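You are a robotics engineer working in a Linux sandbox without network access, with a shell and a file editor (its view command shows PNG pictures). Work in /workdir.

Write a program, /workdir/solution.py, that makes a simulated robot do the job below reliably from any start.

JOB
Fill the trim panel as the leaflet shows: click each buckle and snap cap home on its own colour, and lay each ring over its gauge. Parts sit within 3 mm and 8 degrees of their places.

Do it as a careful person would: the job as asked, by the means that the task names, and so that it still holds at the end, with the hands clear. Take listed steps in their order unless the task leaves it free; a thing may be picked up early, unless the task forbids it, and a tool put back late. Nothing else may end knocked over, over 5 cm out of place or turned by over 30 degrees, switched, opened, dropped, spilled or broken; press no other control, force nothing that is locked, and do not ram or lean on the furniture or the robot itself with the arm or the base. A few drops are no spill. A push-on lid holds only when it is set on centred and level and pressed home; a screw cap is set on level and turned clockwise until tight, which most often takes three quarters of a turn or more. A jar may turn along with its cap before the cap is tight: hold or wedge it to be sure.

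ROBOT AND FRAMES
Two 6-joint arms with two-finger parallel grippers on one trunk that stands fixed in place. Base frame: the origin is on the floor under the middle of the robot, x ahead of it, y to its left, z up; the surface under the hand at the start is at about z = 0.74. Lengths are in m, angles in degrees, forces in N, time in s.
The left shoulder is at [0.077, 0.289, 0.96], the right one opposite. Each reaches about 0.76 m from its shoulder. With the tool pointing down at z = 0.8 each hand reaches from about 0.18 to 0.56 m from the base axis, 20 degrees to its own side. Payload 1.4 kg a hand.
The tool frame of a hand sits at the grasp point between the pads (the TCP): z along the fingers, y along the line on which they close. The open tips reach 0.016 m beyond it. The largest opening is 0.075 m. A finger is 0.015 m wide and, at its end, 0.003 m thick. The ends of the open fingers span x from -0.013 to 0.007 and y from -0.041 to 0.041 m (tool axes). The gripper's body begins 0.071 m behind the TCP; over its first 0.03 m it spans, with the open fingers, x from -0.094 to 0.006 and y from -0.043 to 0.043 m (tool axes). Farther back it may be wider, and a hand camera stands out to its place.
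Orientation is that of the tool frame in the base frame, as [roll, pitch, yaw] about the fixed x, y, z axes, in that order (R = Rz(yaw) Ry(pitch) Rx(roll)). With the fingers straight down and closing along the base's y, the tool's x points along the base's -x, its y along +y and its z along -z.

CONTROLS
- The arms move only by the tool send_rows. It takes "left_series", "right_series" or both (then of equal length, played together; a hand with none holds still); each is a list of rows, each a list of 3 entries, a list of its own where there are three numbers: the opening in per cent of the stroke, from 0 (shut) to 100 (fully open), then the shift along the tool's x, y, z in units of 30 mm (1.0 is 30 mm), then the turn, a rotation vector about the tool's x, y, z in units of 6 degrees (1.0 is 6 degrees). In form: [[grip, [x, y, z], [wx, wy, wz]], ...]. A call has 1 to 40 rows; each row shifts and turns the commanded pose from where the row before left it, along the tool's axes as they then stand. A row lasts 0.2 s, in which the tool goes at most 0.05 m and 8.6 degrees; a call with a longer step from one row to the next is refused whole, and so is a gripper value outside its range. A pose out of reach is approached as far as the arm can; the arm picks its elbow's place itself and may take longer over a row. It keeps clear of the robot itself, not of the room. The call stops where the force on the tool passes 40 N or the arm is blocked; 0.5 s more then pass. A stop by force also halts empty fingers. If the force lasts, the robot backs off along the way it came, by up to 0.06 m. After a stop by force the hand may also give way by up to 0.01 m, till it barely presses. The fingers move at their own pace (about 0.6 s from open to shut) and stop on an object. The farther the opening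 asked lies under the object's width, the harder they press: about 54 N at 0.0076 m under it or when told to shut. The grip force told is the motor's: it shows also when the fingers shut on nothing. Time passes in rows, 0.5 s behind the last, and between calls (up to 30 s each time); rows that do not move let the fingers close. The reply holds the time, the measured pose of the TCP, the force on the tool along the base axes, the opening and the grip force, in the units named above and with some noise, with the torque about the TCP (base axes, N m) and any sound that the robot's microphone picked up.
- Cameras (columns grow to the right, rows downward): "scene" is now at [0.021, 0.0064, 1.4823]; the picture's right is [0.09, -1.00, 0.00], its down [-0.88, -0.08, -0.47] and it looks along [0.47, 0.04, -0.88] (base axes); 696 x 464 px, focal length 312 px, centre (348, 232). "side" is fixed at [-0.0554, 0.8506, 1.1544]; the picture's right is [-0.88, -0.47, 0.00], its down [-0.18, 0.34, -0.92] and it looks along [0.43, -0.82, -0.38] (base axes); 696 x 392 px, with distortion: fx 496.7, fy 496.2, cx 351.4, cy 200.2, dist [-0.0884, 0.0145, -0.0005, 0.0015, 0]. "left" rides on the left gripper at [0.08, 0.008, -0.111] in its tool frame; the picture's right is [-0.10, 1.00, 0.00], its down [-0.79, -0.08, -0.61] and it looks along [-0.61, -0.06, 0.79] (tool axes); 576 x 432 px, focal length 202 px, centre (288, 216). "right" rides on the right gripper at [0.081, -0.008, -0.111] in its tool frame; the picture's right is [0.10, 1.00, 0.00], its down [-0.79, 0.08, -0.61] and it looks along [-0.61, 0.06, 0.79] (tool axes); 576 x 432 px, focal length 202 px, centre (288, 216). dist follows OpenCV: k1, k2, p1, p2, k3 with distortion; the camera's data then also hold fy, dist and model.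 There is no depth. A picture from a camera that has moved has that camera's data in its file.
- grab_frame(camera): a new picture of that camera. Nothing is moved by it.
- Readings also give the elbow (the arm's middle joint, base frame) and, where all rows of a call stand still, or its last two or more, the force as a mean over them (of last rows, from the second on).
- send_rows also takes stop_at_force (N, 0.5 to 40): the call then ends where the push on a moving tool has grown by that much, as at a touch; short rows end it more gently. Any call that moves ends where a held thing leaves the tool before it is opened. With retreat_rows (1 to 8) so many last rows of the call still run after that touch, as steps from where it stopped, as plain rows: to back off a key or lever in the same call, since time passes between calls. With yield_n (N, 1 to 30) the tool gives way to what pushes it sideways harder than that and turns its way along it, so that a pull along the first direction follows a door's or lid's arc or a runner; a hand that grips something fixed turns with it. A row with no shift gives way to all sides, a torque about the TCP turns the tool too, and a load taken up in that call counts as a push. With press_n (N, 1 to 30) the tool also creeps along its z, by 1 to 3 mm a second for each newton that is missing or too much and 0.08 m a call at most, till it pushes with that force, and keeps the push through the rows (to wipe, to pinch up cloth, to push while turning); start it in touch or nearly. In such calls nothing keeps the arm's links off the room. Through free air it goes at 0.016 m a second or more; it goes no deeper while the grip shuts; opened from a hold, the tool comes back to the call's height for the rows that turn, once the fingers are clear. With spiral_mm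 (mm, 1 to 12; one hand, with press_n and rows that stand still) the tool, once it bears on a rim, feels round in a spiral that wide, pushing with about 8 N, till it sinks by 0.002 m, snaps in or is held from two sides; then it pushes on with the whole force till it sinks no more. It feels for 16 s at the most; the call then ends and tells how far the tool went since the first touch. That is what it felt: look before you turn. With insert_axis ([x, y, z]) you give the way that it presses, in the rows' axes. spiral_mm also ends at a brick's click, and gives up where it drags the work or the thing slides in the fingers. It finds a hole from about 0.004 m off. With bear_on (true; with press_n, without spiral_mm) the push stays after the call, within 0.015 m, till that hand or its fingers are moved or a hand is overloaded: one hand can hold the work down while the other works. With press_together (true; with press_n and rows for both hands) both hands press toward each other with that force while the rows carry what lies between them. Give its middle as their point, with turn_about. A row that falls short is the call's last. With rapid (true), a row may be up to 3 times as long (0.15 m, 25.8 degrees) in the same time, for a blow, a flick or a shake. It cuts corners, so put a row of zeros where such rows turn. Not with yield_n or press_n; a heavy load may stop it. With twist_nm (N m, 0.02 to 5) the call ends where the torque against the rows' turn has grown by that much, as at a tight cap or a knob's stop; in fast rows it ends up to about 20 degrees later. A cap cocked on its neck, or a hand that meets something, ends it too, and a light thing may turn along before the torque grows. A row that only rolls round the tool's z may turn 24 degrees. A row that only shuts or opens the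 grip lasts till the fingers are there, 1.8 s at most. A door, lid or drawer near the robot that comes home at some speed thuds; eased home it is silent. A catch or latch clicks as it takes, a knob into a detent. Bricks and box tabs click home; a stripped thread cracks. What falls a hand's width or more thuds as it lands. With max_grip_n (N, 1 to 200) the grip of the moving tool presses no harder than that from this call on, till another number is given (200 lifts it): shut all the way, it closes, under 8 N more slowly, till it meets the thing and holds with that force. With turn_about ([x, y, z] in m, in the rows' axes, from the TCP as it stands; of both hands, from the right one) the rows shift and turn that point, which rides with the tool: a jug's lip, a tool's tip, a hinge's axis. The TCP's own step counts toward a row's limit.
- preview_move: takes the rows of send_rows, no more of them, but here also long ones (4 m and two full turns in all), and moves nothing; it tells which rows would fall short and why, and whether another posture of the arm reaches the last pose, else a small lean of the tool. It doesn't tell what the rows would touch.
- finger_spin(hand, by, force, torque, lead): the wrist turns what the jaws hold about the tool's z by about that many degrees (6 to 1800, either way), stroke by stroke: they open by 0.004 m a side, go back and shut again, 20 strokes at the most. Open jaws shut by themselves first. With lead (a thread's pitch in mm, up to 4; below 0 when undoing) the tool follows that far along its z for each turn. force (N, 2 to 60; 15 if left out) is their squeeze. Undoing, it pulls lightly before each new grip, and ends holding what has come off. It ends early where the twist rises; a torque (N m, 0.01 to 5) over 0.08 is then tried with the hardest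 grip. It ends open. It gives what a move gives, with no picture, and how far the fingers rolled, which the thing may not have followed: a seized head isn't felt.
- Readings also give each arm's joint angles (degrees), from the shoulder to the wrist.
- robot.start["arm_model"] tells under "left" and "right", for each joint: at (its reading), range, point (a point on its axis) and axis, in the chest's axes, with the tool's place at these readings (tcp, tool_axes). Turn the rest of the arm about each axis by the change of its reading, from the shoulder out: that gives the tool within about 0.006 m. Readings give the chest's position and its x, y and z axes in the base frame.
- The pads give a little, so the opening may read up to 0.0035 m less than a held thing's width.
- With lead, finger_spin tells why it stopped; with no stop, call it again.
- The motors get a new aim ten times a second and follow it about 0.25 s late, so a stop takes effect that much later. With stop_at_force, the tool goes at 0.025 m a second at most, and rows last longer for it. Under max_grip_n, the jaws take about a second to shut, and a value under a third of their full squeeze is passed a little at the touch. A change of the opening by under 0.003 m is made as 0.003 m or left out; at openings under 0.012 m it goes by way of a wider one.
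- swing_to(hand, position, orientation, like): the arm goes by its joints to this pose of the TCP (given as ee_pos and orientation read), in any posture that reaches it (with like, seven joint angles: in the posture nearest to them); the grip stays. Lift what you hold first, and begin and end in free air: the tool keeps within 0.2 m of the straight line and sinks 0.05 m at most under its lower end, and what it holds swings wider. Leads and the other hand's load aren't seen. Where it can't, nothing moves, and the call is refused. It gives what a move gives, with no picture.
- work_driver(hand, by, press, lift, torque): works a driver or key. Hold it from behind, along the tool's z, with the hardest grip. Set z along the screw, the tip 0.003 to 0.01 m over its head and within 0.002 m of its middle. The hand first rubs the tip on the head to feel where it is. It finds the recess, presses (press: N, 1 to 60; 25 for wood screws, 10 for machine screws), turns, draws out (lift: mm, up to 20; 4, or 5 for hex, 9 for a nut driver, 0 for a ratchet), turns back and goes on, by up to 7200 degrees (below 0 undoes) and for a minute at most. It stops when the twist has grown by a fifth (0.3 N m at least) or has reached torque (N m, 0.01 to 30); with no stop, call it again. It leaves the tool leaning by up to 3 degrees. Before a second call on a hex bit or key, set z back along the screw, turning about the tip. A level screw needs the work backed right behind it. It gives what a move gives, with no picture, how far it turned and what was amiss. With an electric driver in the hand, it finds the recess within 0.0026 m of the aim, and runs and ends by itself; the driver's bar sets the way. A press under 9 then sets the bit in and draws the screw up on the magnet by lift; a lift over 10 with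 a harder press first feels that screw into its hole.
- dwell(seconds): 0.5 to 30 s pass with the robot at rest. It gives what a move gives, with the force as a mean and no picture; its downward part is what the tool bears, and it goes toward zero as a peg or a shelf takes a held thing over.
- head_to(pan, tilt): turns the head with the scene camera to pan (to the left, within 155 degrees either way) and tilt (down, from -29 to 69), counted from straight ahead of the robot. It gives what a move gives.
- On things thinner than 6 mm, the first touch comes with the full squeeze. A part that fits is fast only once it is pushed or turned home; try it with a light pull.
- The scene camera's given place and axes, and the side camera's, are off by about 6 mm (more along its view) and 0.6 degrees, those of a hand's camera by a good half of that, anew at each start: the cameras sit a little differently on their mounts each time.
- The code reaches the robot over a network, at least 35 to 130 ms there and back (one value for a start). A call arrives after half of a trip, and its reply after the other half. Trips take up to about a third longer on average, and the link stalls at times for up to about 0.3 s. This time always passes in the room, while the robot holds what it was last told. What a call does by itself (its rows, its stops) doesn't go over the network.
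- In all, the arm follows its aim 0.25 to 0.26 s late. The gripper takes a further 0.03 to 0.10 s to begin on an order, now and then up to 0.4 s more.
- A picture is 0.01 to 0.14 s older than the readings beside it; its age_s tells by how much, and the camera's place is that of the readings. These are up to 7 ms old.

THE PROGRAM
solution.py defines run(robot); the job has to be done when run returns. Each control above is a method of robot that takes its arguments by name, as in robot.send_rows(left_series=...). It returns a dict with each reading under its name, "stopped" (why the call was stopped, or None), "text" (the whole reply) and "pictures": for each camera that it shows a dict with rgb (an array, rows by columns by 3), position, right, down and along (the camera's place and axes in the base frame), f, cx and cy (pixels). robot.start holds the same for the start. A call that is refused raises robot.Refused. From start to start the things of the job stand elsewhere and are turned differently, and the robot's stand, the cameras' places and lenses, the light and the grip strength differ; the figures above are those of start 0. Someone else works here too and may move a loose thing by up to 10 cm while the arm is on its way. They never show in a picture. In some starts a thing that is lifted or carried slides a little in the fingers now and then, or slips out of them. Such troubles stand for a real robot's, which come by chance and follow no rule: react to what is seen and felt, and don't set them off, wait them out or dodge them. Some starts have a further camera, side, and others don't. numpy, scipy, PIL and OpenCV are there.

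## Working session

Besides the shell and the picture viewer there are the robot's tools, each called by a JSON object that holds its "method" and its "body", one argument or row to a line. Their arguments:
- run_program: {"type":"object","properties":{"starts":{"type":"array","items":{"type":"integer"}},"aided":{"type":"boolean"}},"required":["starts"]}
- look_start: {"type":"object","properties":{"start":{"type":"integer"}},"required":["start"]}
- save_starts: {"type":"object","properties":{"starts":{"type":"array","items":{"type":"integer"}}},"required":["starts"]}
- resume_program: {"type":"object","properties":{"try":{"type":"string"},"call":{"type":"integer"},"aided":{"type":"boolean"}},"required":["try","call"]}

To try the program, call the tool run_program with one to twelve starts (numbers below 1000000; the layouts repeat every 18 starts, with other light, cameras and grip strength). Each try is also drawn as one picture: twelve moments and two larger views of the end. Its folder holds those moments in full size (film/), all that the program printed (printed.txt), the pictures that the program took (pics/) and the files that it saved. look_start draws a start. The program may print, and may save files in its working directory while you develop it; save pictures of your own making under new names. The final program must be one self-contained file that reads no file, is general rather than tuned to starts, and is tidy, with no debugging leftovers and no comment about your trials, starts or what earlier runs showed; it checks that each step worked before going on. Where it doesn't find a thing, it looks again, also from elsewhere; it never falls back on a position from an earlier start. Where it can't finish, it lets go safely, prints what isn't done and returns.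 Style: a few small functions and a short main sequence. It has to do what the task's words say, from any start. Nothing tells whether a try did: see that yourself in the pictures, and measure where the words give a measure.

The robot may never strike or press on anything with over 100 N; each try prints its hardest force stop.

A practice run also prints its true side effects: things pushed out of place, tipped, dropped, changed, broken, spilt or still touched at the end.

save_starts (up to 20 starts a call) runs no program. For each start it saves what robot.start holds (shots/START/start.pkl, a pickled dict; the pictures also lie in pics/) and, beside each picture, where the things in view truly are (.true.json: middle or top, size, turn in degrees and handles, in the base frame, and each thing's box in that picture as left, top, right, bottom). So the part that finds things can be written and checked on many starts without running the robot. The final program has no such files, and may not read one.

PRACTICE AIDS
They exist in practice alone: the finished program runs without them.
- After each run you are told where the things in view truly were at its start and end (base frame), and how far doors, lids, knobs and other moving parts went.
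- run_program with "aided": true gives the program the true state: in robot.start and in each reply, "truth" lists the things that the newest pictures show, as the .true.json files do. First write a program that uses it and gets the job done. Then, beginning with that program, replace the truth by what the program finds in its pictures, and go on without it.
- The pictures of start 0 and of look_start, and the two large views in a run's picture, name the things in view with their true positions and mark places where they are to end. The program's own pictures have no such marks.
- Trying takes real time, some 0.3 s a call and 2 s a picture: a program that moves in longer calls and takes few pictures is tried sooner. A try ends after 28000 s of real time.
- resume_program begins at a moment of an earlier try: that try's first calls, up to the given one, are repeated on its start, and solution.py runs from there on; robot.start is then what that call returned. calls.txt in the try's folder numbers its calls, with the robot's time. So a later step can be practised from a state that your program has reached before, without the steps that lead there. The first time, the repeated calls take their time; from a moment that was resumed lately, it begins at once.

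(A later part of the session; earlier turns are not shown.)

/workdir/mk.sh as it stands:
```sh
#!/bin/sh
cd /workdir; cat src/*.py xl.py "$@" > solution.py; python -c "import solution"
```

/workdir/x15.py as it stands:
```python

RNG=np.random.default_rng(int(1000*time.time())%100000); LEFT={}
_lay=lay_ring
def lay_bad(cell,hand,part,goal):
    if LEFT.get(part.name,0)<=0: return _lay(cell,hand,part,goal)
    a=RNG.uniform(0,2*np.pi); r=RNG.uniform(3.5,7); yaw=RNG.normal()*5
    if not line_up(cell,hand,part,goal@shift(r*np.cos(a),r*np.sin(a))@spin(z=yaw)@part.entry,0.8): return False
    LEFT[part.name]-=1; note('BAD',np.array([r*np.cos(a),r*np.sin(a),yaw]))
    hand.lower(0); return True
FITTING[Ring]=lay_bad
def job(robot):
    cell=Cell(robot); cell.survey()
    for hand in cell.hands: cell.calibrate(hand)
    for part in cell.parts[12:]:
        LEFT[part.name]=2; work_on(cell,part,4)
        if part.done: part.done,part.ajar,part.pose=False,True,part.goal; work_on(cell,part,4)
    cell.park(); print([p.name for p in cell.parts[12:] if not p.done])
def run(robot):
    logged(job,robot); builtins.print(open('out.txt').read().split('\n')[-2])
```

```bash
cd /workdir; cat src/d_hand.py xl.py; cat su.py bl.py
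```

```text
# ---------------------------------------------------------------- moving

STIFFNESS = np.array([80, 80, 80, 12, 10, 10]) * 1000 * np.pi / 180
PARKED = np.array([62.0, 0, 105, 75, 0, 0])
SHOULDER, WRIST_JOINTS = np.array([0, 1, 0, 0, 0, 0]), np.array([0, 0, 0, 1, 1, 1])
CARRY_Z, TOO_HARD = 38, 100
EXACT, NEARLY = doubt(0.1, 0.1, 0.1, 0.02, 0.02, 0.02), doubt(0.4, 0.4, 0.6, 0.8, 0.8, 0.4)


def weight_moments(q):
    """Roughly what the arm's weight asks of the shoulder, the elbow and the wrist, in N m."""
    upper, fore, _ = np.sin(np.radians(np.cumsum(q[1:4])))
    hand = apply(forward(q * (0, 1, 1, 1, 1, 1)), (-30, 0, -110))[0] - 20 - UPPER_ARM * upper - FOREARM * fore
    return np.cumsum([0.0088 * hand, 4.95 * fore, 8.0 * upper])[::-1]


def lead(q, way):
    """How far the command must run ahead of the joints to move them this way against their friction."""
    band = np.array([0.4, 0.1 + 0.15 * abs(weight_moments(q)[0]), 0.85, 0.55, 0.55, 0.5])
    return (0, -0.05, -0.3, 0, 0, 0) + band * np.sign(way) * (abs(way) > 0.05)


class Hand:
    """One arm. It learns from its camera how its true pose differs from the readings, and works in the panel's frame.
    The state holds the base's place (3), joint offsets (6), sag (3), the camera's mount (6), passing errors (6) and
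    how far the thing that it reaches for lies from where it was expected (6). held is the pose of a part in the
    fingers, taken its pose there when it was gripped, and slips are the shifts from that which were seen since."""

    def __init__(self, robot, side):
        self.robot, self.side, self.outward = robot, side, 1 if side == "left" else -1
        self.opening, self.play, self.clicked, self.adrift = 75, np.zeros(6), False, True
        self.held, self.taken, self.slips = None, None, []
        self.read(robot.start)
        self.aim, self.base = self.q.copy(), shift(*ARM_BASE[side])
        self.given_mount = inv(self.base @ read_pose(robot.start, side)) @ camera_pose(robot.start["pictures"][side])
        self.state = np.r_[np.zeros(9), 0.04, 0.17, 0.55, np.zeros(18)]
        self.cov = doubt(10, 10, 2, 1.5, 1, 1.2, 2.5, 2.5, 2.5, .05, .1, .4, 2.5, 2.5, 4, .35, .35, .35, *[0.1] * 12)

    def read(self, reply):
        self.reply, self.width = reply, 1000 * reply[self.side + "_width"]
        self.clicked |= any(sound in str(reply.get("heard")) for sound in ("click", "snap"))
        a, mirror = reply[self.side + "_joint angles"], -self.outward
        q = np.array([mirror * a[0], a[1], a[3] - 13.76, a[4] + 13.76, mirror * (a[5] - 90), mirror * a[6]])
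        J = derivative(forward, q)[:3]
        self.q = q + J.T @ solve(J @ J.T + 4 * np.eye(3), (inv(forward(q)) @ read_pose(reply, self.side))[:3, 3])

    def errors(self, q, state):
        return state[3:9] + state[18:24] + self.play + np.r_[0, state[9:12] * weight_moments(q), 0, 0]

    def pose(self, q=None, state=None):
        """Where the TCP truly is at the readings q."""
        q, state = self.q if q is None else q, self.state if state is None else state
        return shift(*state[:3]) @ self.base @ forward(q + self.errors(q, state))

    def mount(self, state=None):
        return self.given_mount @ twist((self.state if state is None else state)[12:18])

    def origin(self):
        return shift(*self.state[:3]) @ self.base

    def joints(self, T):
        """The readings at which the TCP truly is at T."""
        true = backward(inv(self.origin()) @ T)
        return true - self.errors(true - self.errors(true, self.state), self.state)

    def bearing(self, T):
        x, y = T[:2, 3] - self.origin()[:2, 3]
        return np.degrees(np.arctan2(y, x))

    def distance(self, T):
        return norm(T[..., :2, 3] - self.origin()[:2, 3], axis=-1)

    def strain(self, T):
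        """How hard it is to hold the tool at these poses, with the elbow bent, the camera above the work and ahead of
        the chest, and the gripper's body clear of the leaflet behind the panel."""
        q, camera, front = backward(inv(self.origin()) @ T), T @ self.given_mount[:, 3], T[..., 0, :] @ (-94, 0, -71, 1)
        ahead, elbow = camera @ inv(self.origin())[0], q[2] - self.state[5]
        beyond = np.max([16 - elbow, q[3] - 92, abs(q[4]) - 65, abs(q[5]) - 100, 21 - camera[..., 2], 143 - ahead], axis=0)
        near = [(55 - elbow) / 12, (28 - elbow) / 2, abs(q[4]) / 30, abs(q[5]) / 70, np.minimum(front - 125, 70) / 15,
                (165 - ahead) / 12]
        return (np.maximum(near, 0) ** 2).sum(0) + (beyond > 0) * (TOO_HARD + 3 * beyond)

    def poised(self, tips, tilt, turn=0, roll=0, way=(0, 0)):
        """The easiest pose of the tool that has the fingertips at this place and lets them go this way. It leans by
        about tilt if it can, is turned from the arm's bearing by turn, and rolled about the fingers by roll."""
        tilts = np.arange(-8, 61, 2)
        tools = np.array([tips @ facing(self.bearing(tips) + turn, t) @ spin(z=roll) @ inv(shift(*TIP)) for t in tilts])
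        return tools[np.argmin(self.strain(tools) + self.strain(shift(*way) @ tools) + ((tilts - tilt) / 10) ** 2)]

    def height(self, q=None):
        return apply(self.pose(q), TIP)[2]

    def raised(self, q, z):
        """These readings with the shoulder turned till the fingertips are at the height z."""
        for _ in range(3):
            q = q + SHOULDER * (z - self.height(q)) / (self.height(q + SHOULDER) - self.height(q))
        return q

    def send(self, aims, rest=1, **options):
        """Command these joint angles in turn."""
        poses = [forward(q) for q in [self.aim, *aims, *[aims[-1]] * rest]]
        rows, before = rows_along(poses, self.opening / 0.75), self.q
        for i in range(0, len(rows), 40):
            self.read(self.robot.send_rows(**{self.side + "_series": rows[i:i + 40]}, **options))
            if self.reply["stopped"]:
                break
        self.aim = self.q.copy() if self.reply["stopped"] else np.array(aims[-1])
        self.adrift |= bool(self.reply["stopped"])
        self.play = np.clip(self.play - (self.q - before) * (abs(self.q - before) > 0.08), -0.1, 0.1)
        keep = np.r_[np.ones(18), np.full(6, np.exp(-norm(self.q - before) / 30)), np.ones(6)]
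        self.state, self.cov = self.state * keep, self.cov * np.outer(keep, keep) + np.diag(1 - keep ** 2) * 0.1 ** 2
        return not self.reply["stopped"]

    def anchor(self):
        """Rows count from the last command, which a stop of either arm resets. Give the arm a known one again."""
        T, self.aim, self.adrift = shift(*ARM_BASE[self.side]) @ forward(self.q), self.q.copy(), False
        angles = [np.degrees(np.arctan2(T[2, 1], T[2, 2])), -np.degrees(np.arcsin(T[2, 0])), heading(T)]
        self.read(self.robot.swing_to(hand=self.side, position=(T[:3, 3] / 1000).tolist(), orientation=[*map(float, angles)],
                                      like=self.reply[self.side + "_joint angles"]))

    def follow(self, path, rest=1):
        return self.send([q + lead(q, q - before) for before, q in zip([self.q, *path], path)], rest)

    def go(self, q, pace=6.0):
        return self.follow(steps(self.q, q, pace))

    def lift(self, z):
        return self.height() > z - 5 or self.go(self.raised(self.q, z), 2)

    def travel(self, q, z):
        """Up, across to the readings q at a safe height, and down till the fingertips are at the height z."""
        clear = max(CARRY_Z, z + 12)
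        if self.lift(CARRY_Z):
            if self.adrift:
                self.anchor()
            line = steps(self.q, self.raised(q, clear), 5)
            heights = np.linspace(self.height(), clear, len(line) + 1)[1:]
            return self.follow(list(map(self.raised, line, heights))) and self.go(self.raised(q, z), 2)

    def park(self):
        parked = PARKED * (self.outward, 1, 1, 1, 1, 1)
        if norm(self.q - parked) > 5:
            self.lift(CARRY_Z + 25)
            self.go(parked, 8)
        self.adrift = True

    def grip(self, opening):
        self.opening = min(opening, 75)
        return self.send([self.aim], 2)

    def holding(self):
        return self.held is not None and self.width > 10

    def landing(self, frame, goal):
        """The readings that bring this frame of the tool onto the goal by the shoulder and the wrist alone."""
        q, joints, ways = self.q.copy(), [1, 3, 4, 5], [0, 1, 2, 5]
        for _ in range(3):
            J = derivative(lambda x: self.pose(x) @ frame, q)
            q[joints] += solve(J[np.ix_(ways, joints)], untwist(inv(self.pose(q) @ frame) @ goal)[ways])
        return q

    def relax(self):
        """Aim at where the joints are, so that their friction holds them there."""
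        return self.send([self.q + lead(self.q, np.zeros(6))])

    def rise(self, z):
        """Up by the shoulder, against its friction, till the fingertips are at the height z or a little above."""
        for more in (1.0, 1.2, 1.4, 1.7):
            if self.height() < z:
                q, step = self.q + lead(self.q, np.zeros(6)), self.raised(self.q, z + 1.5) - self.q
                self.send([self.q + step + lead(self.q, step) * np.where(SHOULDER, more, 1)] * 3 + [q + step])

    def lower(self, z):
        """Down by the shoulder, slowly, till the fingertips are at the height z or rest on something."""
        rest = self.q + lead(self.q, np.zeros(6))
        for _ in range(7):
            q, before = self.q, self.height()
            if before < z + 0.6:
                break
            step = (self.raised(q, z + 0.3 * max(0, before - z - 3)) - q)[1]
            friction = lead(q, SHOULDER)[1]
            aim = max(q[1] + step + friction, self.aim[1] + 0.15)
            free = self.send([np.where(SHOULDER, a, rest) for a in np.linspace(aim - step, aim, int(step / 0.4) + 2)[1:]])
            due = before - self.height(np.where(SHOULDER, self.q, q))
            if not free or aim - self.q[1] > friction + 0.6 or (due > 1.2 and before - self.height() < 0.3 * due):
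                break

    def steer(self, frame, goal, tolerance, floor):
        """Turn the wrist so that the shoulder alone can lower the frame onto the goal, the fingertips staying above
        the height floor. The wrist's joints stick, so it is jogged by short pulses. Tells whether it was there already."""
        for count in range(9):
            way = (self.landing(frame, goal) - self.q) * WRIST_JOINTS
            way *= abs(way) * (0, 0, 0, 4.4, 3.1, 0.6) > tolerance
            if not way.any():
                break
            self.rise(floor + self.height() - self.height(self.q + way))
            rest = np.where(WRIST_JOINTS, self.q, self.aim) if count else self.q + lead(self.q, np.zeros(6))
            self.send([rest + np.sign(way) * (1.1 + 0.05 * count) + np.clip(2.6 * way, -3.3, 3.3), rest + way])
        return count == 0

    def settle(self, frame, goal, tolerance, deeper=0):
        """Lower the frame onto the goal, or so much deeper to be sure of a touch, and keep it lined up."""
        for count in range(3):
            self.lower(self.height(self.landing(frame, goal)) - deeper)
            if count == 2 or self.steer(frame, goal, tolerance, self.height() - 1.2):
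                break

    def give(self, q, force):
        """How far the soft joints give when the fingertips push with this force."""
        J = derivative(lambda x: self.pose(x) @ shift(*TIP), q)[:3]
        return np.degrees(J.T @ self.pose(q)[:3, :3].T @ force) / STIFFNESS

    def press(self, direction, forces):
        """Push with growing force till something clicks home. Tells whether it did."""
        for force in forces:
            if not self.clicked:
                self.send([self.q + self.give(self.q, force * np.array(direction))], 3)
        self.relax()
        return self.clicked

    def rub(self, push, force):
        """Push down lightly and circle with up to this force, so that a part drops where it fits."""
        turns = np.radians(np.arange(0, 1080, 72))
        sizes = force * np.r_[np.linspace(0.5, 1, len(turns) - 1), 0]
        return self.send([self.q + self.give(self.q, (size * np.cos(a), size * np.sin(a), -push)) + lead(self.q, SHOULDER)
                          for a, size in zip(turns, sizes)])

    def slide(self, T, force, sway=0.0):
        """Move the tool straight to the pose T, pushing with this force and swaying to both sides with that one."""
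        start = self.pose()
        path = [self.joints(between(start, T, share)) for share in np.linspace(0, 1, int(norm((T - start)[:3, 3]) / 3) + 2)]
        forces = force + np.outer(np.sin((np.arange(len(path)) + 0.5) * np.pi / 2), (0, sway, 0))
        return self.send([q + self.give(q, f) + lead(q, (path[-1] - path[0]) / 4) for q, f in zip(path, forces)])

    def look(self):
        picture = self.robot.grab_frame(camera=self.side)["pictures"][self.side]
        q = backward(inv(shift(*ARM_BASE[self.side])) @ camera_pose(picture) @ inv(self.given_mount))
        view = View(picture, self.pose(q) @ self.mount())
        view.q = q
        return view

    def cover(self, view):
        """Leave the gripper out of a view."""
        for line in finger_lines(self.width):
            view.hide(apply(inv(self.mount()), line), 3)
        view.hidden[280:, 130:460] = 1
        return view

    def learn(self, view, model, placed, slack, enough):
        """Lay the model, expected at placed(state) before the camera but for the doubt slack, on the picture's edges.
        Gives the share of edges that agree, and corrects the state if that is enough."""
        J = derivative(placed, self.state)
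        pose, told, share = align(view, model, placed(self.state), J @ self.cov @ J.T + slack)
        if share > enough:
            state = self.state
            for _ in range(3):
                J = derivative(placed, state)
                cov = J @ self.cov @ J.T + slack
                state = self.state + self.cov @ J.T @ solve(cov + 1e-6 * np.eye(6), untwist(
                    inv(placed(state)) @ pose) + J @ (state - self.state))
            gain = self.cov @ J.T @ solve(np.eye(6) + told @ cov, told)
            self.state, self.cov = state, self.cov - gain @ J @ self.cov
            view.pose = self.pose(view.q) @ self.mount()
        return share

    def sight_panel(self, view, enough):
        self.learn(view, PANEL, lambda state: inv(self.pose(view.q, state) @ self.mount(state)), EXACT, enough)

    def expect(self, slack):
        """Begin to follow a thing whose pose is known but for this doubt."""
        self.state, self.cov = np.r_[self.state[:24], np.zeros(6)], block_diag(self.cov[:24, :24], slack)

    def sight(self, view, model, T, enough):
        """Where the thing that was expected at T lies by all views so far, or None if too little of it shows in this one."""
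        share = self.learn(view, model, lambda state: inv(self.pose(view.q, state) @ self.mount(state)) @ T @ twist(state[24:]),
                           NEARLY, enough)
        return level(T @ twist(self.state[24:]), T[2, 3]) if share > enough else None


def steps(start, end, pace):
    count = int(max(abs((end - start) * (1.5, 1.5, 1, 0.7, 0.7, 0.7))) / pace) + 1
    return list(np.linspace(start, end, count + 1)[1:])



import pickle,time,copy,os
np.set_printoptions(precision=1,suppress=True,linewidth=200)
LOG=[]; MOVES=[]; CELL=[None]
import builtins
def print(*a,**k):
    with open('out.txt','a') as f: builtins.print(*a,file=f)
if not os.environ.get('XL_FILE') and os.getcwd()=='/workdir': print=builtins.print
def note(*a): print('   ',*[('%.2f'%x if isinstance(x,float) else x) for x in a])
_look=Hand.look; _send=Hand.send; _learn=Hand.learn
TC='blue red white green black yellow'.split(); CC='yellow green red black blue'.split()
def look(self,tag=None):
    pic={}
    grab=self.robot.grab_frame
    class R:
        def grab_frame(s,**k): r=grab(**k); pic.update(r['pictures'][k['camera']]); pic['truth']=r.get('truth'); return r
    robot=self.robot; self.robot=R(); v=_look(self); self.robot=robot
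    LOG.append(dict(pic=pic,side=self.side,q=v.q,pose=v.pose,mount=self.mount(),width=self.width,tag=tag,state=self.state,cov=self.cov,base=self.base,given=self.given_mount,aim=self.aim,qr=self.q,held=self.held,play=self.play,fits=[],aligns=[],call=robot.n))
    v.log=LOG[-1]; return v
def send(self,aims,*a,**k):
    q0=self.q; r=_send(self,aims,*a,**k); MOVES.append(dict(side=self.side,aim=np.array(aims[-1]),q0=q0,q=self.q,n=len(aims),reply={k:v for k,v in self.reply.items() if k not in('pictures','truth')},pose=self.pose(),nlog=len(LOG),call=self.robot.n))
    if not r: note('STOPPED',self.robot.n,self.reply['stopped'][:110])
    if 'out of reach' in self.reply['text']: note('SHORT',self.robot.n,[l for l in self.reply['text'].split('\n') if 'out of reach' in l][0][55:150])
    h=self.reply.get('heard')
    if h and 'snap' not in str(h): note('HEARD',h)
    return r
def learn(self,view,model,*a,**k):
    b=self.pose(); share=_learn(self,view,model,*a,**k); view.log['fits'].append((model is PANEL,None,share,untwist(inv(b)@self.pose()))); view.log['pose']=view.pose; view.log['state1']=self.state; return share
Hand.look=look; Hand.send=send; Hand.learn=learn
_align=align
def align(view,model,T,cov,*a,**k):
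    r=_align(view,model,T,cov,*a,**k)
    if hasattr(view,'log') and model is not PANEL: view.log['aligns'].append((T,cov,r[0],r[2]))
    return r
def force(h): return np.array(h.reply.get(h.side+'_mean force',h.reply[h.side+'_wrist_force']))
class Counting:
    def __init__(s,robot): s.r=robot; s.start=robot.start; s.Refused=robot.Refused; s.n=0
    def __getattr__(s,k):
        f=getattr(s.r,k)
        def call(**a): s.n+=1; return f(**a)
        return call
def checkpoint(cell,label,**more):
    r=cell.robot; sc=cell.scene
    hands=[{**h.__dict__,'robot':None,'reply':{k:v for k,v in h.reply.items() if k!='pictures'}} for h in cell.hands]
    st=dict(panel=cell.panel,scene={**sc.__dict__,'image':sc.image.astype(np.float16)},hands=hands,parts=[dict(pose=p.pose,done=p.done,ajar=p.ajar,mirages=p.mirages) for p in cell.parts],more=more)
    pickle.dump(st,open('ck%04d.pkl'%r.n,'wb'))
def restore(robot,run,n):
    st=pickle.load(open('/workdir/runs/%s/ck%04d.pkl'%(run,n),'rb')); cell=Cell.__new__(Cell); cell.panel=st['panel']; cell.robot=robot; robot.n=n
    cell.scene=View.__new__(View); cell.scene.__dict__.update(st['scene']); cell.scene.image=cell.scene.image.astype(np.float32); cell.hands=[Hand.__new__(Hand) for _ in 'lr']
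    for h,d in zip(cell.hands,st['hands']): h.__dict__.update(d); h.robot=robot
    cell.parts=[*map(Tongue, SOCKETS), *map(Cap, STUDS), *map(Ring, GAUGES)]
    for p,d in zip(cell.parts,st['parts']): p.__dict__.update(d)
    return cell
def shares(n0): return ' '.join('%d:%s/%s'%(i,'%d'%(100*LOG[i]['fits'][0][2]) if LOG[i]['fits'] else '',','.join('%d'%(100*a[3]) for a in LOG[i]['aligns'])) for i in range(n0,len(LOG)))
def flat(T): return np.r_[T[:3,3],heading(T)]
def tiltof(T): return np.degrees(np.arccos(-T[2,2]))
def truth(cell,part,P):
    ts=[t for t in (LOG[-1]['pic']['truth'] or []) if part.name.split()[1][:3] in t['name']]
    if not ts: return ''
    t=min(ts,key=lambda x:norm(1000*np.array(x['centre'])[:2]-(cell.panel@P)[:2,3])); return 'T%s y%s t%s'%([round(1000*c) for c in t['centre']],t['yaw'],t['tilt'])
def wrap(name,after,before=None):
    f=globals()[name]
    def g(*a,**k):
        n0=len(LOG); b=before(*a) if before else None; r=f(*a,**k); after(r,n0,b,*a); return r
    globals()[name]=g
_cand=Cell.candidates; SCORES=[]
def cand(self,*a): r=_cand(self,*a); SCORES.append('/'.join('%d'%(100*s) for s,_ in r[:3])); return r
Cell.candidates=cand
def _b(cell,part): CELL[0]=cell; checkpoint(cell,part.name); print('==',part.name,'call',cell.robot.n)
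def _b2(cell,part):
    if part.ajar: _b(cell,part); note('AJAR')
wrap('locate',lambda r,n0,b,cell,part: note('locate',r,flat(part.pose) if part.pose is not None else None,shares(n0),*SCORES[-2:]),_b)
wrap('plan',lambda m,n0,b,cell,part: note('plan',m.hand.side,'cost %.0f tilt %.0f'%(m.cost,tiltof(m.grasp.tool)),'DRAG' if m.start is None else 'final' if m.final else flat(m.end)),_b2)
wrap('pick',lambda r,n0,b,cell,hand,part,grasp: note('pick',r,'w %.1f/%.1f'%(hand.width,grasp.width),untwist(grasp.tool@hand.held) if r else '',shares(n0)))
wrap('line_up',lambda r,n0,b,cell,hand,part,goal,tol: note('lined',r,'w %.1f'%hand.width,'slip',untwist(inv(hand.taken)@hand.held),'q2 %.0f'%hand.q[2],'aim',untwist(inv(goal)@hand.pose(hand.raised(hand.q,hand.height(hand.landing(hand.held,goal))))@hand.held),shares(n0),truth(cell,part,goal)),lambda cell,hand,*a:hand.held)
GOAL=[None]
_fit=fit
def fit(cell,hand,part,goal):
    GOAL[0]=goal; _fit(cell,hand,part,goal); GOAL[0]=None
def offs(h): return (off_goal(h,GOAL[0]),'tip %.1f'%h.height()) if GOAL[0] is not None and h.held is not None else ()
def mwrap(name):
    f=getattr(Hand,name)
    def g(h,*a):
        r=f(h,*a)
        if offs(h): note(name,*offs(h))
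        return r
    setattr(Hand,name,g)
for _n in ('lower','slide','rub'): mwrap(_n)
wrap('ring_pose',lambda r,n0,b,view,part: (LOG[-1].update(tag=('home',part.name)),note('home',r is part.goal,None if r is None else untwist(inv(part.goal)@r),len(LOG)-1,truth(CELL[0],part,part.goal))))
wrap('nudge',lambda r,n0,b,cell,hand,part: note('nudged',*[apply(m['pose'],TIP)-part.goal[:3,3] for m in MOVES[-4:-2]]))
wrap('drag',lambda r,n0,b,cell,hand,part: note('dragged from',flat(part.pose),shares(n0)))
wrap('put_down',lambda r,n0,b,cell,hand,part,*a: note('put',flat(hand.pose())))
_press=Hand.press
def press(self,*a):
    n=self.robot.n; r=_press(self,*a); note('press',r,self.robot.n-n,*offs(self)); return r
Hand.press=press
_run=run
def logged(f,robot):
    robot=Counting(robot)
    try: f(robot)
    finally: pickle.dump((None,LOG,MOVES),open('log.pkl','wb'))
def run(robot):
    logged(_run,robot); builtins.print(open('out.txt').read().split('\n')[-2])
def restore_call(robot,run,n):
    cks=sorted(int(f[2:6]) for f in os.listdir('/workdir/runs/'+run) if f.startswith('ck')); cell=restore(robot,run,max(c for c in cks if c<=n)); robot.n=n
    _,L,M=pickle.load(open('/workdir/runs/%s/log.pkl'%run,'rb'))
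    for h in cell.hands:
        ms=[m for m in M if m['call']<=n and m['side']==h.side]; ls=[l for l in L if l['call']<=n and l['side']==h.side]
        l=ls[-1]; h.state,h.cov,h.play,h.aim=l['state'],l['cov'],l['play'],ms[-1]['aim']; h.read(ms[-1]['reply'])
        if l['held'] is not None and h.width<60 and l is [x for x in L if x['call']<=n][-1]: h.held=h.taken=l['mount']@l['aligns'][-1][2]; h.slips=[np.zeros(6)]; h.opening=0; h.adrift=False
    return cell
import sys,glob,re
# per part: calls, attempts
for d in sorted(glob.glob('runs/%s_start*'%sys.argv[1]),key=lambda d:int(d.split('start')[1])):
    t=open(d+'/out.txt').read(); bl=t.split('== ')[1:]; P={}
    calls=[int(b.split('\n')[0].split()[-1]) for b in bl]; calls.append(len(open(d+'/calls.txt').readlines()))
    for b,c0,c1 in zip(bl,calls,calls[1:]):
        n=''.join(w[:k] for w,k in zip(b.split()[:2],(3,1))); 
        code='x' if 'locate False' in b else 'D' if 'DRAG' in b else 'p' if 'pick False' in b else 'r' if ' final' not in b else 'F'*b.count('lined True')+'f'*b.count('lined False')+'s'*('lined' not in b)+'h'*('home False' in b)+'!'*b.count('STOPPED')+'v'*('put ' in b)
        P.setdefault(n,[]).append(('A' if 'AJAR' in b else '')+code)
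    print(d.split('start')[1],calls[-1],' '.join('%s:%s'%(k,','.join(v)) for k,v in P.items() if v not in(['F'],['r','F'])))
import sys
# bl.py RUN name [first last]
t=open('runs/%s/out.txt'%sys.argv[1]).read().split('== ')[1:]
b=[x for x in t if x.startswith(sys.argv[2])]; s=slice(*map(int,sys.argv[3:])) if len(sys.argv)>3 else slice(None)
for x in b[s]: print('\n'.join(' '.join(l.split())[:210].replace('[ ','[') for l in x.rstrip().split('\n')))
```

```bash
cd /workdir; ./mk.sh x15.py; nproc
```

```text
2
```

{"method": "run_program", "body": {
  "starts": [72,73,78,80,85,88],
  "aided": true
}}

```text
start 72: the program ran to its end; ended at 923 s after 682 calls; force stops 0; side effects: none; picture: runs/038_start72/film.png
truly, at the start (base frame, m): round ring middle [0.421, -0.311, 0.757], turned -83.0 degrees; d-shaped ring middle [0.328, -0.234, 0.757], turned -83.0 degrees; square ring middle [0.492, -0.214, 0.757], turned -83.0 degrees; triangle ring middle [0.343, -0.321, 0.757], turned -83.0 degrees; oval ring middle [0.41, -0.224, 0.757], turned -83.0 degrees; buckle tongue middle [0.41, 0.45, 0.746], turned -113.0 degrees; buckle tongue middle [0.313, 0.313, 0.746], turned -83.0 degrees; buckle tongue middle [0.557, 0.334, 0.746], turned -100.0 degrees; buckle tongue middle [0.479, 0.321, 0.746], turned -66.0 degrees; buckle tongue middle [0.317, 0.404, 0.746], turned -71.0 degrees; buckle tongue middle [0.39, 0.312, 0.746], turned -82.0 degrees; snap cap middle [0.276, 0.076, 0.745], turned -66.0 degrees; snap cap middle [0.281, -0.132, 0.745], turned 90.0 degrees; snap cap middle [0.425, -0.396, 0.745], turned 27.0 degrees; snap cap middle [0.283, 0.128, 0.745], turned 146.0 degrees; snap cap middle [0.314, 0.016, 0.745], turned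 164.0 degrees
truly, at the end (base frame, m): round ring middle [0.522, 0.21, 0.751], turned -37.0 degrees; d-shaped ring middle [0.523, 0.13, 0.751], turned -90.0 degrees; square ring middle [0.522, 0.05, 0.751], turned -90.0 degrees; triangle ring middle [0.526, -0.03, 0.751], turned -90.0 degrees; oval ring middle [0.521, -0.11, 0.751], turned -91.0 degrees; buckle tongue middle [0.41, 0.45, 0.746], turned -113.0 degrees; buckle tongue middle [0.313, 0.313, 0.746], turned -83.0 degrees; buckle tongue middle [0.557, 0.334, 0.746], turned -100.0 degrees; buckle tongue middle [0.479, 0.321, 0.746], turned -66.0 degrees; buckle tongue middle [0.317, 0.404, 0.746], turned -71.0 degrees; buckle tongue middle [0.39, 0.312, 0.746], turned -82.0 degrees; snap cap middle [0.276, 0.076, 0.745], turned -66.0 degrees; snap cap middle [0.281, -0.132, 0.745], turned 90.0 degrees; snap cap middle [0.425, -0.396, 0.745], turned 27.0 degrees; snap cap middle [0.283, 0.128, 0.745], turned 146.0 degrees; snap cap middle [0.314, 0.016, 0.745], turned 164.0 degrees
[]

start 73: the program ran to its end; ended at 709 s after 534 calls; force stops 0; side effects: none; picture: runs/038_start73/film.png
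truly, at the start (base frame, m): round ring middle [0.561, -0.463, 0.757], turned -81.0 degrees; d-shaped ring middle [0.465, -0.389, 0.757], turned -81.0 degrees; square ring middle [0.629, -0.363, 0.757], turned -81.0 degrees; triangle ring middle [0.483, -0.475, 0.757], turned -81.0 degrees; oval ring middle [0.547, -0.376, 0.757], turned -81.0 degrees; buckle tongue middle [0.497, 0.284, 0.746], turned -79.0 degrees; buckle tongue middle [0.41, 0.157, 0.746], turned -104.0 degrees; buckle tongue middle [0.689, 0.185, 0.746], turned -113.0 degrees; buckle tongue middle [0.69, 0.27, 0.746], turned -117.0 degrees; buckle tongue middle [0.405, 0.27, 0.746], turned -57.0 degrees; buckle tongue middle [0.492, 0.161, 0.746], turned -70.0 degrees; snap cap middle [0.37, 0.017, 0.745], turned 36.0 degrees; snap cap middle [0.468, 0.414, 0.745], turned 123.0 degrees; snap cap middle [0.381, -0.548, 0.745], turned -143.0 degrees; snap cap middle [0.334, 0.236, 0.745], turned 174.0 degrees; snap cap middle [0.703, -0.005, 0.745], turned -117.0 degrees
truly, at the end (base frame, m): round ring middle [0.622, 0.059, 0.751], turned -31.0 degrees; d-shaped ring middle [0.623, -0.02, 0.751], turned -88.0 degrees; square ring middle [0.622, -0.101, 0.751], turned -88.0 degrees; triangle ring middle [0.62, -0.176, 0.751], turned 30.0 degrees; oval ring middle [0.622, -0.26, 0.751], turned -89.0 degrees; buckle tongue middle [0.497, 0.284, 0.746], turned -79.0 degrees; buckle tongue middle [0.41, 0.157, 0.746], turned -104.0 degrees; buckle tongue middle [0.689, 0.185, 0.746], turned -113.0 degrees; buckle tongue middle [0.69, 0.27, 0.746], turned -117.0 degrees; buckle tongue middle [0.405, 0.27, 0.746], turned -57.0 degrees; buckle tongue middle [0.492, 0.161, 0.746], turned -70.0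 degrees; snap cap middle [0.37, 0.017, 0.745], turned 36.0 degrees; snap cap middle [0.468, 0.414, 0.745], turned 123.0 degrees; snap cap middle [0.381, -0.548, 0.745], turned -143.0 degrees; snap cap middle [0.334, 0.236, 0.745], turned 174.0 degrees; snap cap middle [0.703, -0.005, 0.745], turned -117.0 degrees
[]

start 78: the program ran to its end; ended at 945 s after 670 calls; force stops 0; side effects: none; picture: runs/038_start78/film.png
truly, at the start (base frame, m): round ring middle [0.536, -0.417, 0.757], turned -101.0 degrees; d-shaped ring middle [0.471, -0.315, 0.757], turned -101.0 degrees; square ring middle [0.633, -0.346, 0.757], turned -101.0 degrees; triangle ring middle [0.458, -0.402, 0.757], turned -101.0 degrees; oval ring middle [0.552, -0.33, 0.757], turned -101.0 degrees; buckle tongue middle [0.548, 0.309, 0.746], turned -87.0 degrees; buckle tongue middle [0.429, 0.223, 0.746], turned -90.0 degrees; buckle tongue middle [0.677, 0.219, 0.746], turned -62.0 degrees; buckle tongue middle [0.676, 0.352, 0.746], turned -120.0 degrees; buckle tongue middle [0.465, 0.282, 0.746], turned -93.0 degrees; buckle tongue middle [0.547, 0.25, 0.746], turned -87.0 degrees; snap cap middle [0.457, -0.149, 0.745], turned 93.0 degrees; snap cap middle [0.404, -0.182, 0.745], turned -70.0 degrees; snap cap middle [0.444, -0.066, 0.745], turned 127.0 degrees; snap cap middle [0.432, 0.088, 0.745], turned 56.0 degrees; snap cap middle [0.439, 0.039, 0.745], turned -40.0 degrees
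truly, at the end (base frame, m): round ring middle [0.672, 0.11, 0.751], turned -8.0 degrees; d-shaped ring middle [0.673, 0.029, 0.751], turned -91.0 degrees; square ring middle [0.672, -0.051, 0.751], turned -93.0 degrees; triangle ring middle [0.676, -0.13, 0.751], turned -90.0 degrees; oval ring middle [0.672, -0.211, 0.751], turned -91.0 degrees; buckle tongue middle [0.548, 0.309, 0.746], turned -87.0 degrees; buckle tongue middle [0.429, 0.223, 0.746], turned -90.0 degrees; buckle tongue middle [0.677, 0.219, 0.746], turned -62.0 degrees; buckle tongue middle [0.676, 0.352, 0.746], turned -120.0 degrees; buckle tongue middle [0.465, 0.282, 0.746], turned -93.0 degrees; buckle tongue middle [0.547, 0.25, 0.746], turned -87.0 degrees; snap cap middle [0.457, -0.149, 0.745], turned 93.0 degrees; snap cap middle [0.404, -0.182, 0.745], turned -70.0 degrees; snap cap middle [0.444, -0.066, 0.745], turned 127.0 degrees; snap cap middle [0.432, 0.088, 0.745], turned 56.0 degrees; snap cap middle [0.44, 0.042, 0.745], turned -39.0 degrees
['triangle ring']

start 80: the program ran to its end; ended at 855 s after 647 calls; force stops 0; side effects: none; picture: runs/038_start80/film.png
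truly, at the start (base frame, m): round ring middle [0.598, -0.441, 0.757], turned -103.0 degrees; d-shaped ring middle [0.538, -0.336, 0.757], turned -103.0 degrees; square ring middle [0.699, -0.375, 0.757], turned -103.0 degrees; triangle ring middle [0.522, -0.423, 0.757], turned -103.0 degrees; oval ring middle [0.619, -0.356, 0.757], turned -103.0 degrees; buckle tongue middle [0.548, 0.334, 0.746], turned -75.0 degrees; buckle tongue middle [0.435, 0.211, 0.746], turned -92.0 degrees; buckle tongue middle [0.747, 0.212, 0.746], turned -110.0 degrees; buckle tongue middle [0.655, 0.278, 0.746], turned -83.0 degrees; buckle tongue middle [0.447, 0.352, 0.746], turned -70.0 degrees; buckle tongue middle [0.565, 0.244, 0.746], turned -92.0 degrees; snap cap middle [0.409, -0.093, 0.745], turned -91.0 degrees; snap cap middle [0.423, -0.146, 0.745], turned -140.0 degrees; snap cap middle [0.423, -0.226, 0.745], turned -70.0 degrees; snap cap middle [0.445, 0.102, 0.745], turned 164.0 degrees; snap cap middle [0.404, 0.106, 0.745], turned 89.0 degrees
truly, at the end (base frame, m): round ring middle [0.672, 0.11, 0.751], turned -32.0 degrees; d-shaped ring middle [0.672, 0.029, 0.751], turned -93.0 degrees; square ring middle [0.671, -0.05, 0.751], turned -90.0 degrees; triangle ring middle [0.677, -0.13, 0.751], turned -89.0 degrees; oval ring middle [0.671, -0.211, 0.751], turned -90.0 degrees; buckle tongue middle [0.548, 0.334, 0.746], turned -75.0 degrees; buckle tongue middle [0.435, 0.211, 0.746], turned -92.0 degrees; buckle tongue middle [0.747, 0.212, 0.746], turned -110.0 degrees; buckle tongue middle [0.655, 0.278, 0.746], turned -83.0 degrees; buckle tongue middle [0.447, 0.352, 0.746], turned -70.0 degrees; buckle tongue middle [0.565, 0.244, 0.746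], turned -92.0 degrees; snap cap middle [0.409, -0.093, 0.745], turned -91.0 degrees; snap cap middle [0.423, -0.146, 0.745], turned -140.0 degrees; snap cap middle [0.423, -0.226, 0.745], turned -70.0 degrees; snap cap middle [0.445, 0.102, 0.745], turned 164.0 degrees; snap cap middle [0.404, 0.106, 0.745], turned 89.0 degrees
[]

start 85: the program ran to its end; ended at 925 s after 650 calls; force stops 0; side effects: none; picture: runs/038_start85/film.png
truly, at the start (base frame, m): round ring middle [0.641, -0.458, 0.757], turned -91.0 degrees; d-shaped ring middle [0.56, -0.368, 0.757], turned -91.0 degrees; square ring middle [0.725, -0.371, 0.757], turned -91.0 degrees; triangle ring middle [0.562, -0.456, 0.757], turned -91.0 degrees; oval ring middle [0.642, -0.37, 0.757], turned -91.0 degrees; buckle tongue middle [0.546, 0.346, 0.746], turned -101.0 degrees; buckle tongue middle [0.448, 0.246, 0.746], turned -100.0 degrees; buckle tongue middle [0.724, 0.191, 0.746], turned -100.0 degrees; buckle tongue middle [0.627, 0.361, 0.746], turned -85.0 degrees; buckle tongue middle [0.431, 0.352, 0.746], turned -87.0 degrees; buckle tongue middle [0.612, 0.234, 0.746], turned -100.0 degrees; snap cap middle [0.455, -0.344, 0.745], turned 48.0 degrees; snap cap middle [0.397, -0.103, 0.745], turned 92.0 degrees; snap cap middle [0.758, -0.124, 0.745], turned -60.0 degrees; snap cap middle [0.545, -0.29, 0.745], turned 156.0 degrees; snap cap middle [0.435, -0.24, 0.745], turned 73.0 degrees
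truly, at the end (base frame, m): round ring middle [0.672, 0.109, 0.751], turned -15.0 degrees; d-shaped ring middle [0.672, 0.03, 0.751], turned -94.0 degrees; square ring middle [0.671, -0.05, 0.751], turned -90.0 degrees; triangle ring middle [0.677, -0.13, 0.751], turned -90.0 degrees; oval ring middle [0.671, -0.211, 0.751], turned -90.0 degrees; buckle tongue middle [0.546, 0.346, 0.746], turned -101.0 degrees; buckle tongue middle [0.448, 0.246, 0.746], turned -100.0 degrees; buckle tongue middle [0.724, 0.191, 0.746], turned -100.0 degrees; buckle tongue middle [0.627, 0.361, 0.746], turned -85.0 degrees; buckle tongue middle [0.431, 0.352, 0.746], turned -87.0 degrees; buckle tongue middle [0.612, 0.234, 0.746], turned -100.0 degrees; snap cap middle [0.455, -0.344, 0.745], turned 48.0 degrees; snap cap middle [0.397, -0.103, 0.745], turned 92.0 degrees; snap cap middle [0.758, -0.124, 0.745], turned -60.0 degrees; snap cap middle [0.545, -0.29, 0.745], turned 156.0 degrees; snap cap middle [0.435, -0.24, 0.745], turned 73.0 degrees
[]

start 88: the program ran to its end; ended at 1020 s after 705 calls; force stops 0; side effects: none; picture: runs/038_start88/film.png
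truly, at the start (base frame, m): round ring middle [0.572, -0.318, 0.757], turned -92.0 degrees; d-shaped ring middle [0.492, -0.227, 0.757], turned -92.0 degrees; square ring middle [0.658, -0.232, 0.757], turned -92.0 degrees; triangle ring middle [0.493, -0.315, 0.757], turned -92.0 degrees; oval ring middle [0.575, -0.23, 0.757], turned -92.0 degrees; buckle tongue middle [0.513, 0.469, 0.746], turned -96.0 degrees; buckle tongue middle [0.383, 0.381, 0.746], turned -85.0 degrees; buckle tongue middle [0.685, 0.396, 0.746], turned -87.0 degrees; buckle tongue middle [0.613, 0.46, 0.746], turned -115.0 degrees; buckle tongue middle [0.394, 0.499, 0.746], turned -60.0 degrees; buckle tongue middle [0.528, 0.396, 0.746], turned -85.0 degrees; snap cap middle [0.376, -0.011, 0.745], turned -126.0 degrees; snap cap middle [0.364, 0.294, 0.745], turned -102.0 degrees; snap cap middle [0.406, -0.118, 0.745], turned -164.0 degrees; snap cap middle [0.373, 0.099, 0.745], turned -86.0 degrees; snap cap middle [0.39, 0.193, 0.745], turned -25.0 degrees
truly, at the end (base frame, m): round ring middle [0.622, 0.26, 0.751], turned 3.0 degrees; d-shaped ring middle [0.622, 0.18, 0.751], turned -93.0 degrees; square ring middle [0.623, 0.1, 0.751], turned 1.0 degrees; triangle ring middle [0.626, 0.02, 0.751], turned -90.0 degrees; oval ring middle [0.622, -0.061, 0.751], turned -88.0 degrees; buckle tongue middle [0.513, 0.469, 0.746], turned -96.0 degrees; buckle tongue middle [0.383, 0.381, 0.746], turned -85.0 degrees; buckle tongue middle [0.685, 0.396, 0.746], turned -87.0 degrees; buckle tongue middle [0.613, 0.46, 0.746], turned -115.0 degrees; buckle tongue middle [0.394, 0.499, 0.746], turned -60.0 degrees; buckle tongue middle [0.528, 0.396, 0.746], turned -85.0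 degrees; snap cap middle [0.376, -0.011, 0.745], turned -126.0 degrees; snap cap middle [0.364, 0.294, 0.745], turned -102.0 degrees; snap cap middle [0.406, -0.118, 0.745], turned -164.0 degrees; snap cap middle [0.373, 0.099, 0.745], turned -86.0 degrees; snap cap middle [0.39, 0.193, 0.745], turned -25.0 degrees
[]
```

```bash
cd /workdir; for s in 72 73 78 80 85 88; do echo "# $s"; grep -E "^==|BAD|home|nudged|AJAR|STOP|SHORT|pick False" runs/038_start$s/out.txt | sed -E 's/ +/ /g; s/\[ /[/g' | awk '/^==/{printf "\n%s %s:",$2,$5; next} /BAD/{printf " B"; next} /home True/{printf " H"; next} /home False None/{printf " ?"; next} /home False/{printf " p"; next} /nudged/{printf " n"; next} /AJAR/{printf " A"; next} /pick False/{printf " x"; next} {printf " !"}' | tr '\n' ';'; echo; done
```

```text
# 72
;round 26:;round 53: B p n H;round 105: A B p n H;D 151:;D 179: B p n H;D 237: A B p n H;square 280: B p n H;square 330: A B p n p n p n p n p n p;square 425: A H;triangle 466: B p n H;triangle 515: A B p n H;oval 569: B p n H;oval 617: A B p n p n H
# 73
;round 26:;round 53: B p n H;round 109: A B H;D 155: B H;D 203: A B H;square 272: B H;square 314: A B p n H;triangle 378: B H;triangle 414: A B H;oval 462: B p n H;oval 504: A B H
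# 78
;round 26:;round 50: B p n H;round 126: A B H;D 174:;D 199: !;D 230: B p n H;D 291: A B H;square 326: B p n p n H;square 391: A B p n H;triangle 452: B p n H;triangle 513: A x;triangle 535:;triangle 543:;triangle 551:;oval 559: B p n H;oval 609: A B p n H
# 80
;round 26:;round 51: B H;round 87: A B p n H;D 132:;D 158: B p n H;D 204: A B H;square 268: B p ! n p n p n p n H;square 357: A B p n H;triangle 428: B p n H;triangle 492: A B p n H;oval 538: B p n H;oval 586: A B p n H
# 85
;round 26:;round 54: B p n H;round 108: A B H;D 149:;D 177: B p n H;D 267: A B p n H;square 308: B p n p n H;square 360: A B p n p n H;triangle 437: B p n H;triangle 483: A B p n H;oval 534: B p n H;oval 597: A B p n H
# 88
;round 26:;round 52: B H;round 101: A B p n H;D 155:;D 181: B H;D 229: A B p n H;square 275:;square 303: B p n p n H;square 369: A B p n p n p n H;triangle 432:;triangle 459: x;triangle 486:;triangle 494: B p n H;triangle 559: A B p n H;oval 621: B p n H;oval 671: A B H
```

```bash
cd /workdir; python bl.py 038_start78 "D ring" 1 2; python bl.py 038_start80 "square ring" 0 1;  python bl.py 038_start78 "triangle ring" 1 4; python bl.py 038_start72 "square ring" 1 2; python bl.py 038_start88 "triangle ring" 1 3
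```

```text
D ring call 199
locate True [-177.4 40.1 -8. -14.9] 34:92/92,65,19,40,86 65/64/37 73/57/33
plan left cost 24 tilt 46 final
pick True w 45.8/46.5 [-1.2 0.5 -2.5 0.1 0.2 0. ] 35:75/85 36:65/68 37:55/64 38:61/77
STOPPED 223 stopped in row 5 (left hand): the held thing left the tool; the commanded pose is now the measured one
lined False w 0.0 slip [-0. 0. -0. -0. 0. -0.] q2 107 aim [-226.9 -29.6 128.8 -10.6 -12.8 -25.2] T[672, 110, 751] y-8.0 t0
put [-171.8 30. 52.8 141.5]
square ring call 268
locate True [105.4 -324.8 6.5 76.9] 45:72/98,39,80,22,98 66/66/37 65/38/34
plan right cost 31 tilt 50 final
pick True w 40.0/39.8 [0.4 0. 1.1 0. -0.2 0. ] 46:9/96 47:12/85 48:10/85
lined True w 40.0 slip [-0.9 -0.2 -3.1 -0.5 8.3 -0. ] q2 12 aim [0.2 -0.2 0. -0.6 8.1 -0.4] 49:76/88 50:34/72 51:31/91 52:44/86 T[664, -52, 768] y-97.0 t2
BAD [-3.7 4.2 -6.4]
lower [2. 5.6 -3.4 0.3 6.8 -7. ] tip -3.1
home False [4.1 5.2 2.5 -0.5 1.8 -5.4] 53 T[666, -51, 754] y-97.0 t11
STOPPED 320 stopped in row 7 (right hand): the arm was blocked (hand on something outside); the commanded pose is now the
nudged [10.3 16.6 45.4] [17.7 20.2 77.2]
home False [6.8 6.9 2.8 -4.9 5.3 2.2] 54 T[666, -51, 754] y-97.0 t11
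nudged [2.4 4.1 7.2] [-14.7 -13.6 3.7]
home False [-5.9 -0.9 3.2 1. -11.5 -5.3] 56 T[665, -52, 754] y-95.0 t11
nudged [-2.5 -0.9 6. ] [20.3 5.6 8.5]
home False [-2.3 -0.3 3.7 1.6 -9.8 -0.3] 58 T[672, -50, 751] y-92.0 t0
nudged [-1.1 -1. 6.3] [18. 7.2 6.7]
home True [0. 0. 0. 0. 0. 0.] 60 T[672, -51, 751] y-92.0 t0
triangle ring call 513
AJAR
plan right cost 10 tilt 40 final
pick False w 35.0/46.4 91:91/81 92:83/85 93:83/80
triangle ring call 535
locate False [-198. -616. 6.5 90. ] 94:0/25,34,31,30 35/31/30 31/31/31
triangle ring call 543
locate False [-58. -616. 6.5 90. ] 95:0/20,22,22,21 30/30/30 28/27/27
square ring call 330
AJAR
plan left cost 2 tilt 24 final
pick True w 39.7/39.8 [-0.4 0. -1. 0. -0.7 0. ] 63:98/77 64:93/70 65:92/73 66:95/71
lined True w 39.7 slip [2.7 -0. 0.2 -0.1 0.1 -1.1] q2 54 aim [-0.5 0.5 -0. -0.6 0.8 -0.8] 67:97/96 68:95/90 69:93/96 T[530, 49, 760] y-92.0 t1
BAD [4. 0.3 -0.6]
lower [4.8 -0.6 6.4 -0.8 0.4 -1.5] tip 5.7
home False [5.7 -0.3 3.6 0.3 9.9 -1.3] 70 T[528, 50, 754] y-92.0 t11
nudged [2.5 0.9 6.7] [-11.9 2.5 6.8]
home False [0.3 0.8 3. -0.7 7.6 -1.5] 72 T[522, 50, 751] y-89.0 t0
nudged [-0.2 -1.1 6.6] [-5. -12.4 6.6]
home False [0.7 0.3 2.6 -2. 7.5 -1.1] 74 T[522, 50, 751] y-89.0 t0
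nudged [-0.3 0.1 7. ] [-14.3 -7.3 6.8]
home False [-3.6 0.7 2.9 1.5 -9.1 2. ] 76 T[522, 50, 751] y-90.0 t0
nudged [-2.8 -0. 6.5] [7.6 -2.9 6.1]
home False [0.3 1.7 3.2 -5.8 8.1 -3.1] 78 T[522, 50, 751] y-90.0 t0
nudged [-0.1 0.9 6.8] [-2.5 -8.9 6.4]
home False [0.3 0.4 2.9 -0.5 8.1 -0.9] 80 T[522, 50, 751] y-90.0 t0
triangle ring call 459
locate True [-161.5 -298.6 -8. 90.7] 84:89/94,82,40,29,96 42/40/33 60/38/30
plan left cost 7 tilt 38 final
pick False w 35.0/46.4 85:14/70 86:6/62 87:7/63
triangle ring call 486
locate False [-198. 612. 6.5 30. ] 88:0/16,36,16,35 37/35/32 31/31/30
```

```bash
cd /workdir; cat vm.py | head -20; python vm.py 038_start80 316 323; sed -n 316,323p runs/038_start80/calls.txt | cut -c1-220; grep -n "force stop\|hardest" runs/038_start80/printed.txt | head
```

```text
from solution import *
import sys
_,L,M=pickle.load(open('runs/%s/log.pkl'%sys.argv[1],'rb')); a,b=int(sys.argv[2]),int(sys.argv[3])
f=lambda v:' '.join('%6.2f'%x for x in v)
for m in M:
    if a<=m['nlog']<=b: print(m['nlog'],'n%-2d'%m['n'],'dq',f(m['q']-m['q0']),'| lag',f(m['aim']-m['q']),'| tip',' '.join('%.1f'%x for x in apply(m['pose'],TIP)),'w%.0f'%(1000*m['reply'][m['side']+'_width']))
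print(m['q'])
[-62.    0.2 105.   74.8   0.6   0.6]
316 436.0 s send_rows
317 437.3 s send_rows
318 438.5 s send_rows
319 438.6 s grab_frame
320 441.4 s send_rows
321 443.0 s send_rows
322 443.0 s grab_frame
323 444.1 s swing_to
```

```bash
cd /workdir; cat hv.py | head -40; cat vq.py
```

```text
from solution import *
import sys
S=pickle.load(open('home.pkl','rb')); ims=[]
for s in [s for s in S if eval(sys.argv[1])][:24]:
    v=View(s['pic'],s['l']['pose']); c=v.pixels(apply(inv(v.pose),[*GAUGES[s['shape']],3])); h=40; c=np.clip(c,h,np.array([576,432])-h).astype(int)
    a=cv2.resize(s['pic']['rgb'][c[1]-h:c[1]+h,c[0]-h:c[0]+h,::-1],(240,240),interpolation=cv2.INTER_CUBIC)[::-1,::-1].copy()
    cv2.putText(a,'%s/%d %s %.0f,%.0f t%d'%(s['run'],s['i'],'H' if s['home'] else 'P',*s['off'][:2],s['tilt']),(4,16),0,.5,(255,0,0),1); ims.append(a)
n=6; ims+=[ims[0]*0]*(-len(ims)%n); cv2.imwrite('v/a.png',np.vstack([np.hstack(ims[i:i+n]) for i in range(0,len(ims),n)]))
from solution import *
import sys
# whole picture with panel model overlay
_,L,M=pickle.load(open('runs/%s/log.pkl'%sys.argv[1],'rb')); out=[]; parts=[*map(Tongue, SOCKETS), *map(Cap, STUDS), *map(Ring, GAUGES)]
for it in eval(sys.argv[2]):
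    i,p=it if isinstance(it,tuple) else (it,None)
    l=L[i]; v=View(l['pic'],l['pose']); im=cv2.resize(l['pic']['rgb'][:300,:,::-1],None,fx=2.5,fy=2.5,interpolation=cv2.INTER_CUBIC)
    for m,T,c in [(PANEL,inv(l['pose']),(255,0,255))]+([(parts[p].model,l['aligns'][-1][2],(0,255,255))] if p is not None else []):
        for u in silhouette(v,m,T)[1]:
            if abs(u).max()<2000: cv2.circle(im,tuple(np.round((u+.5)*2.5-.5).astype(int)),1,c,-1)
    cv2.putText(im,str(i),(4,18),0,.6,(255,255,0),2); out.append(im)
cv2.imwrite('v/a.png',np.vstack(out))
```

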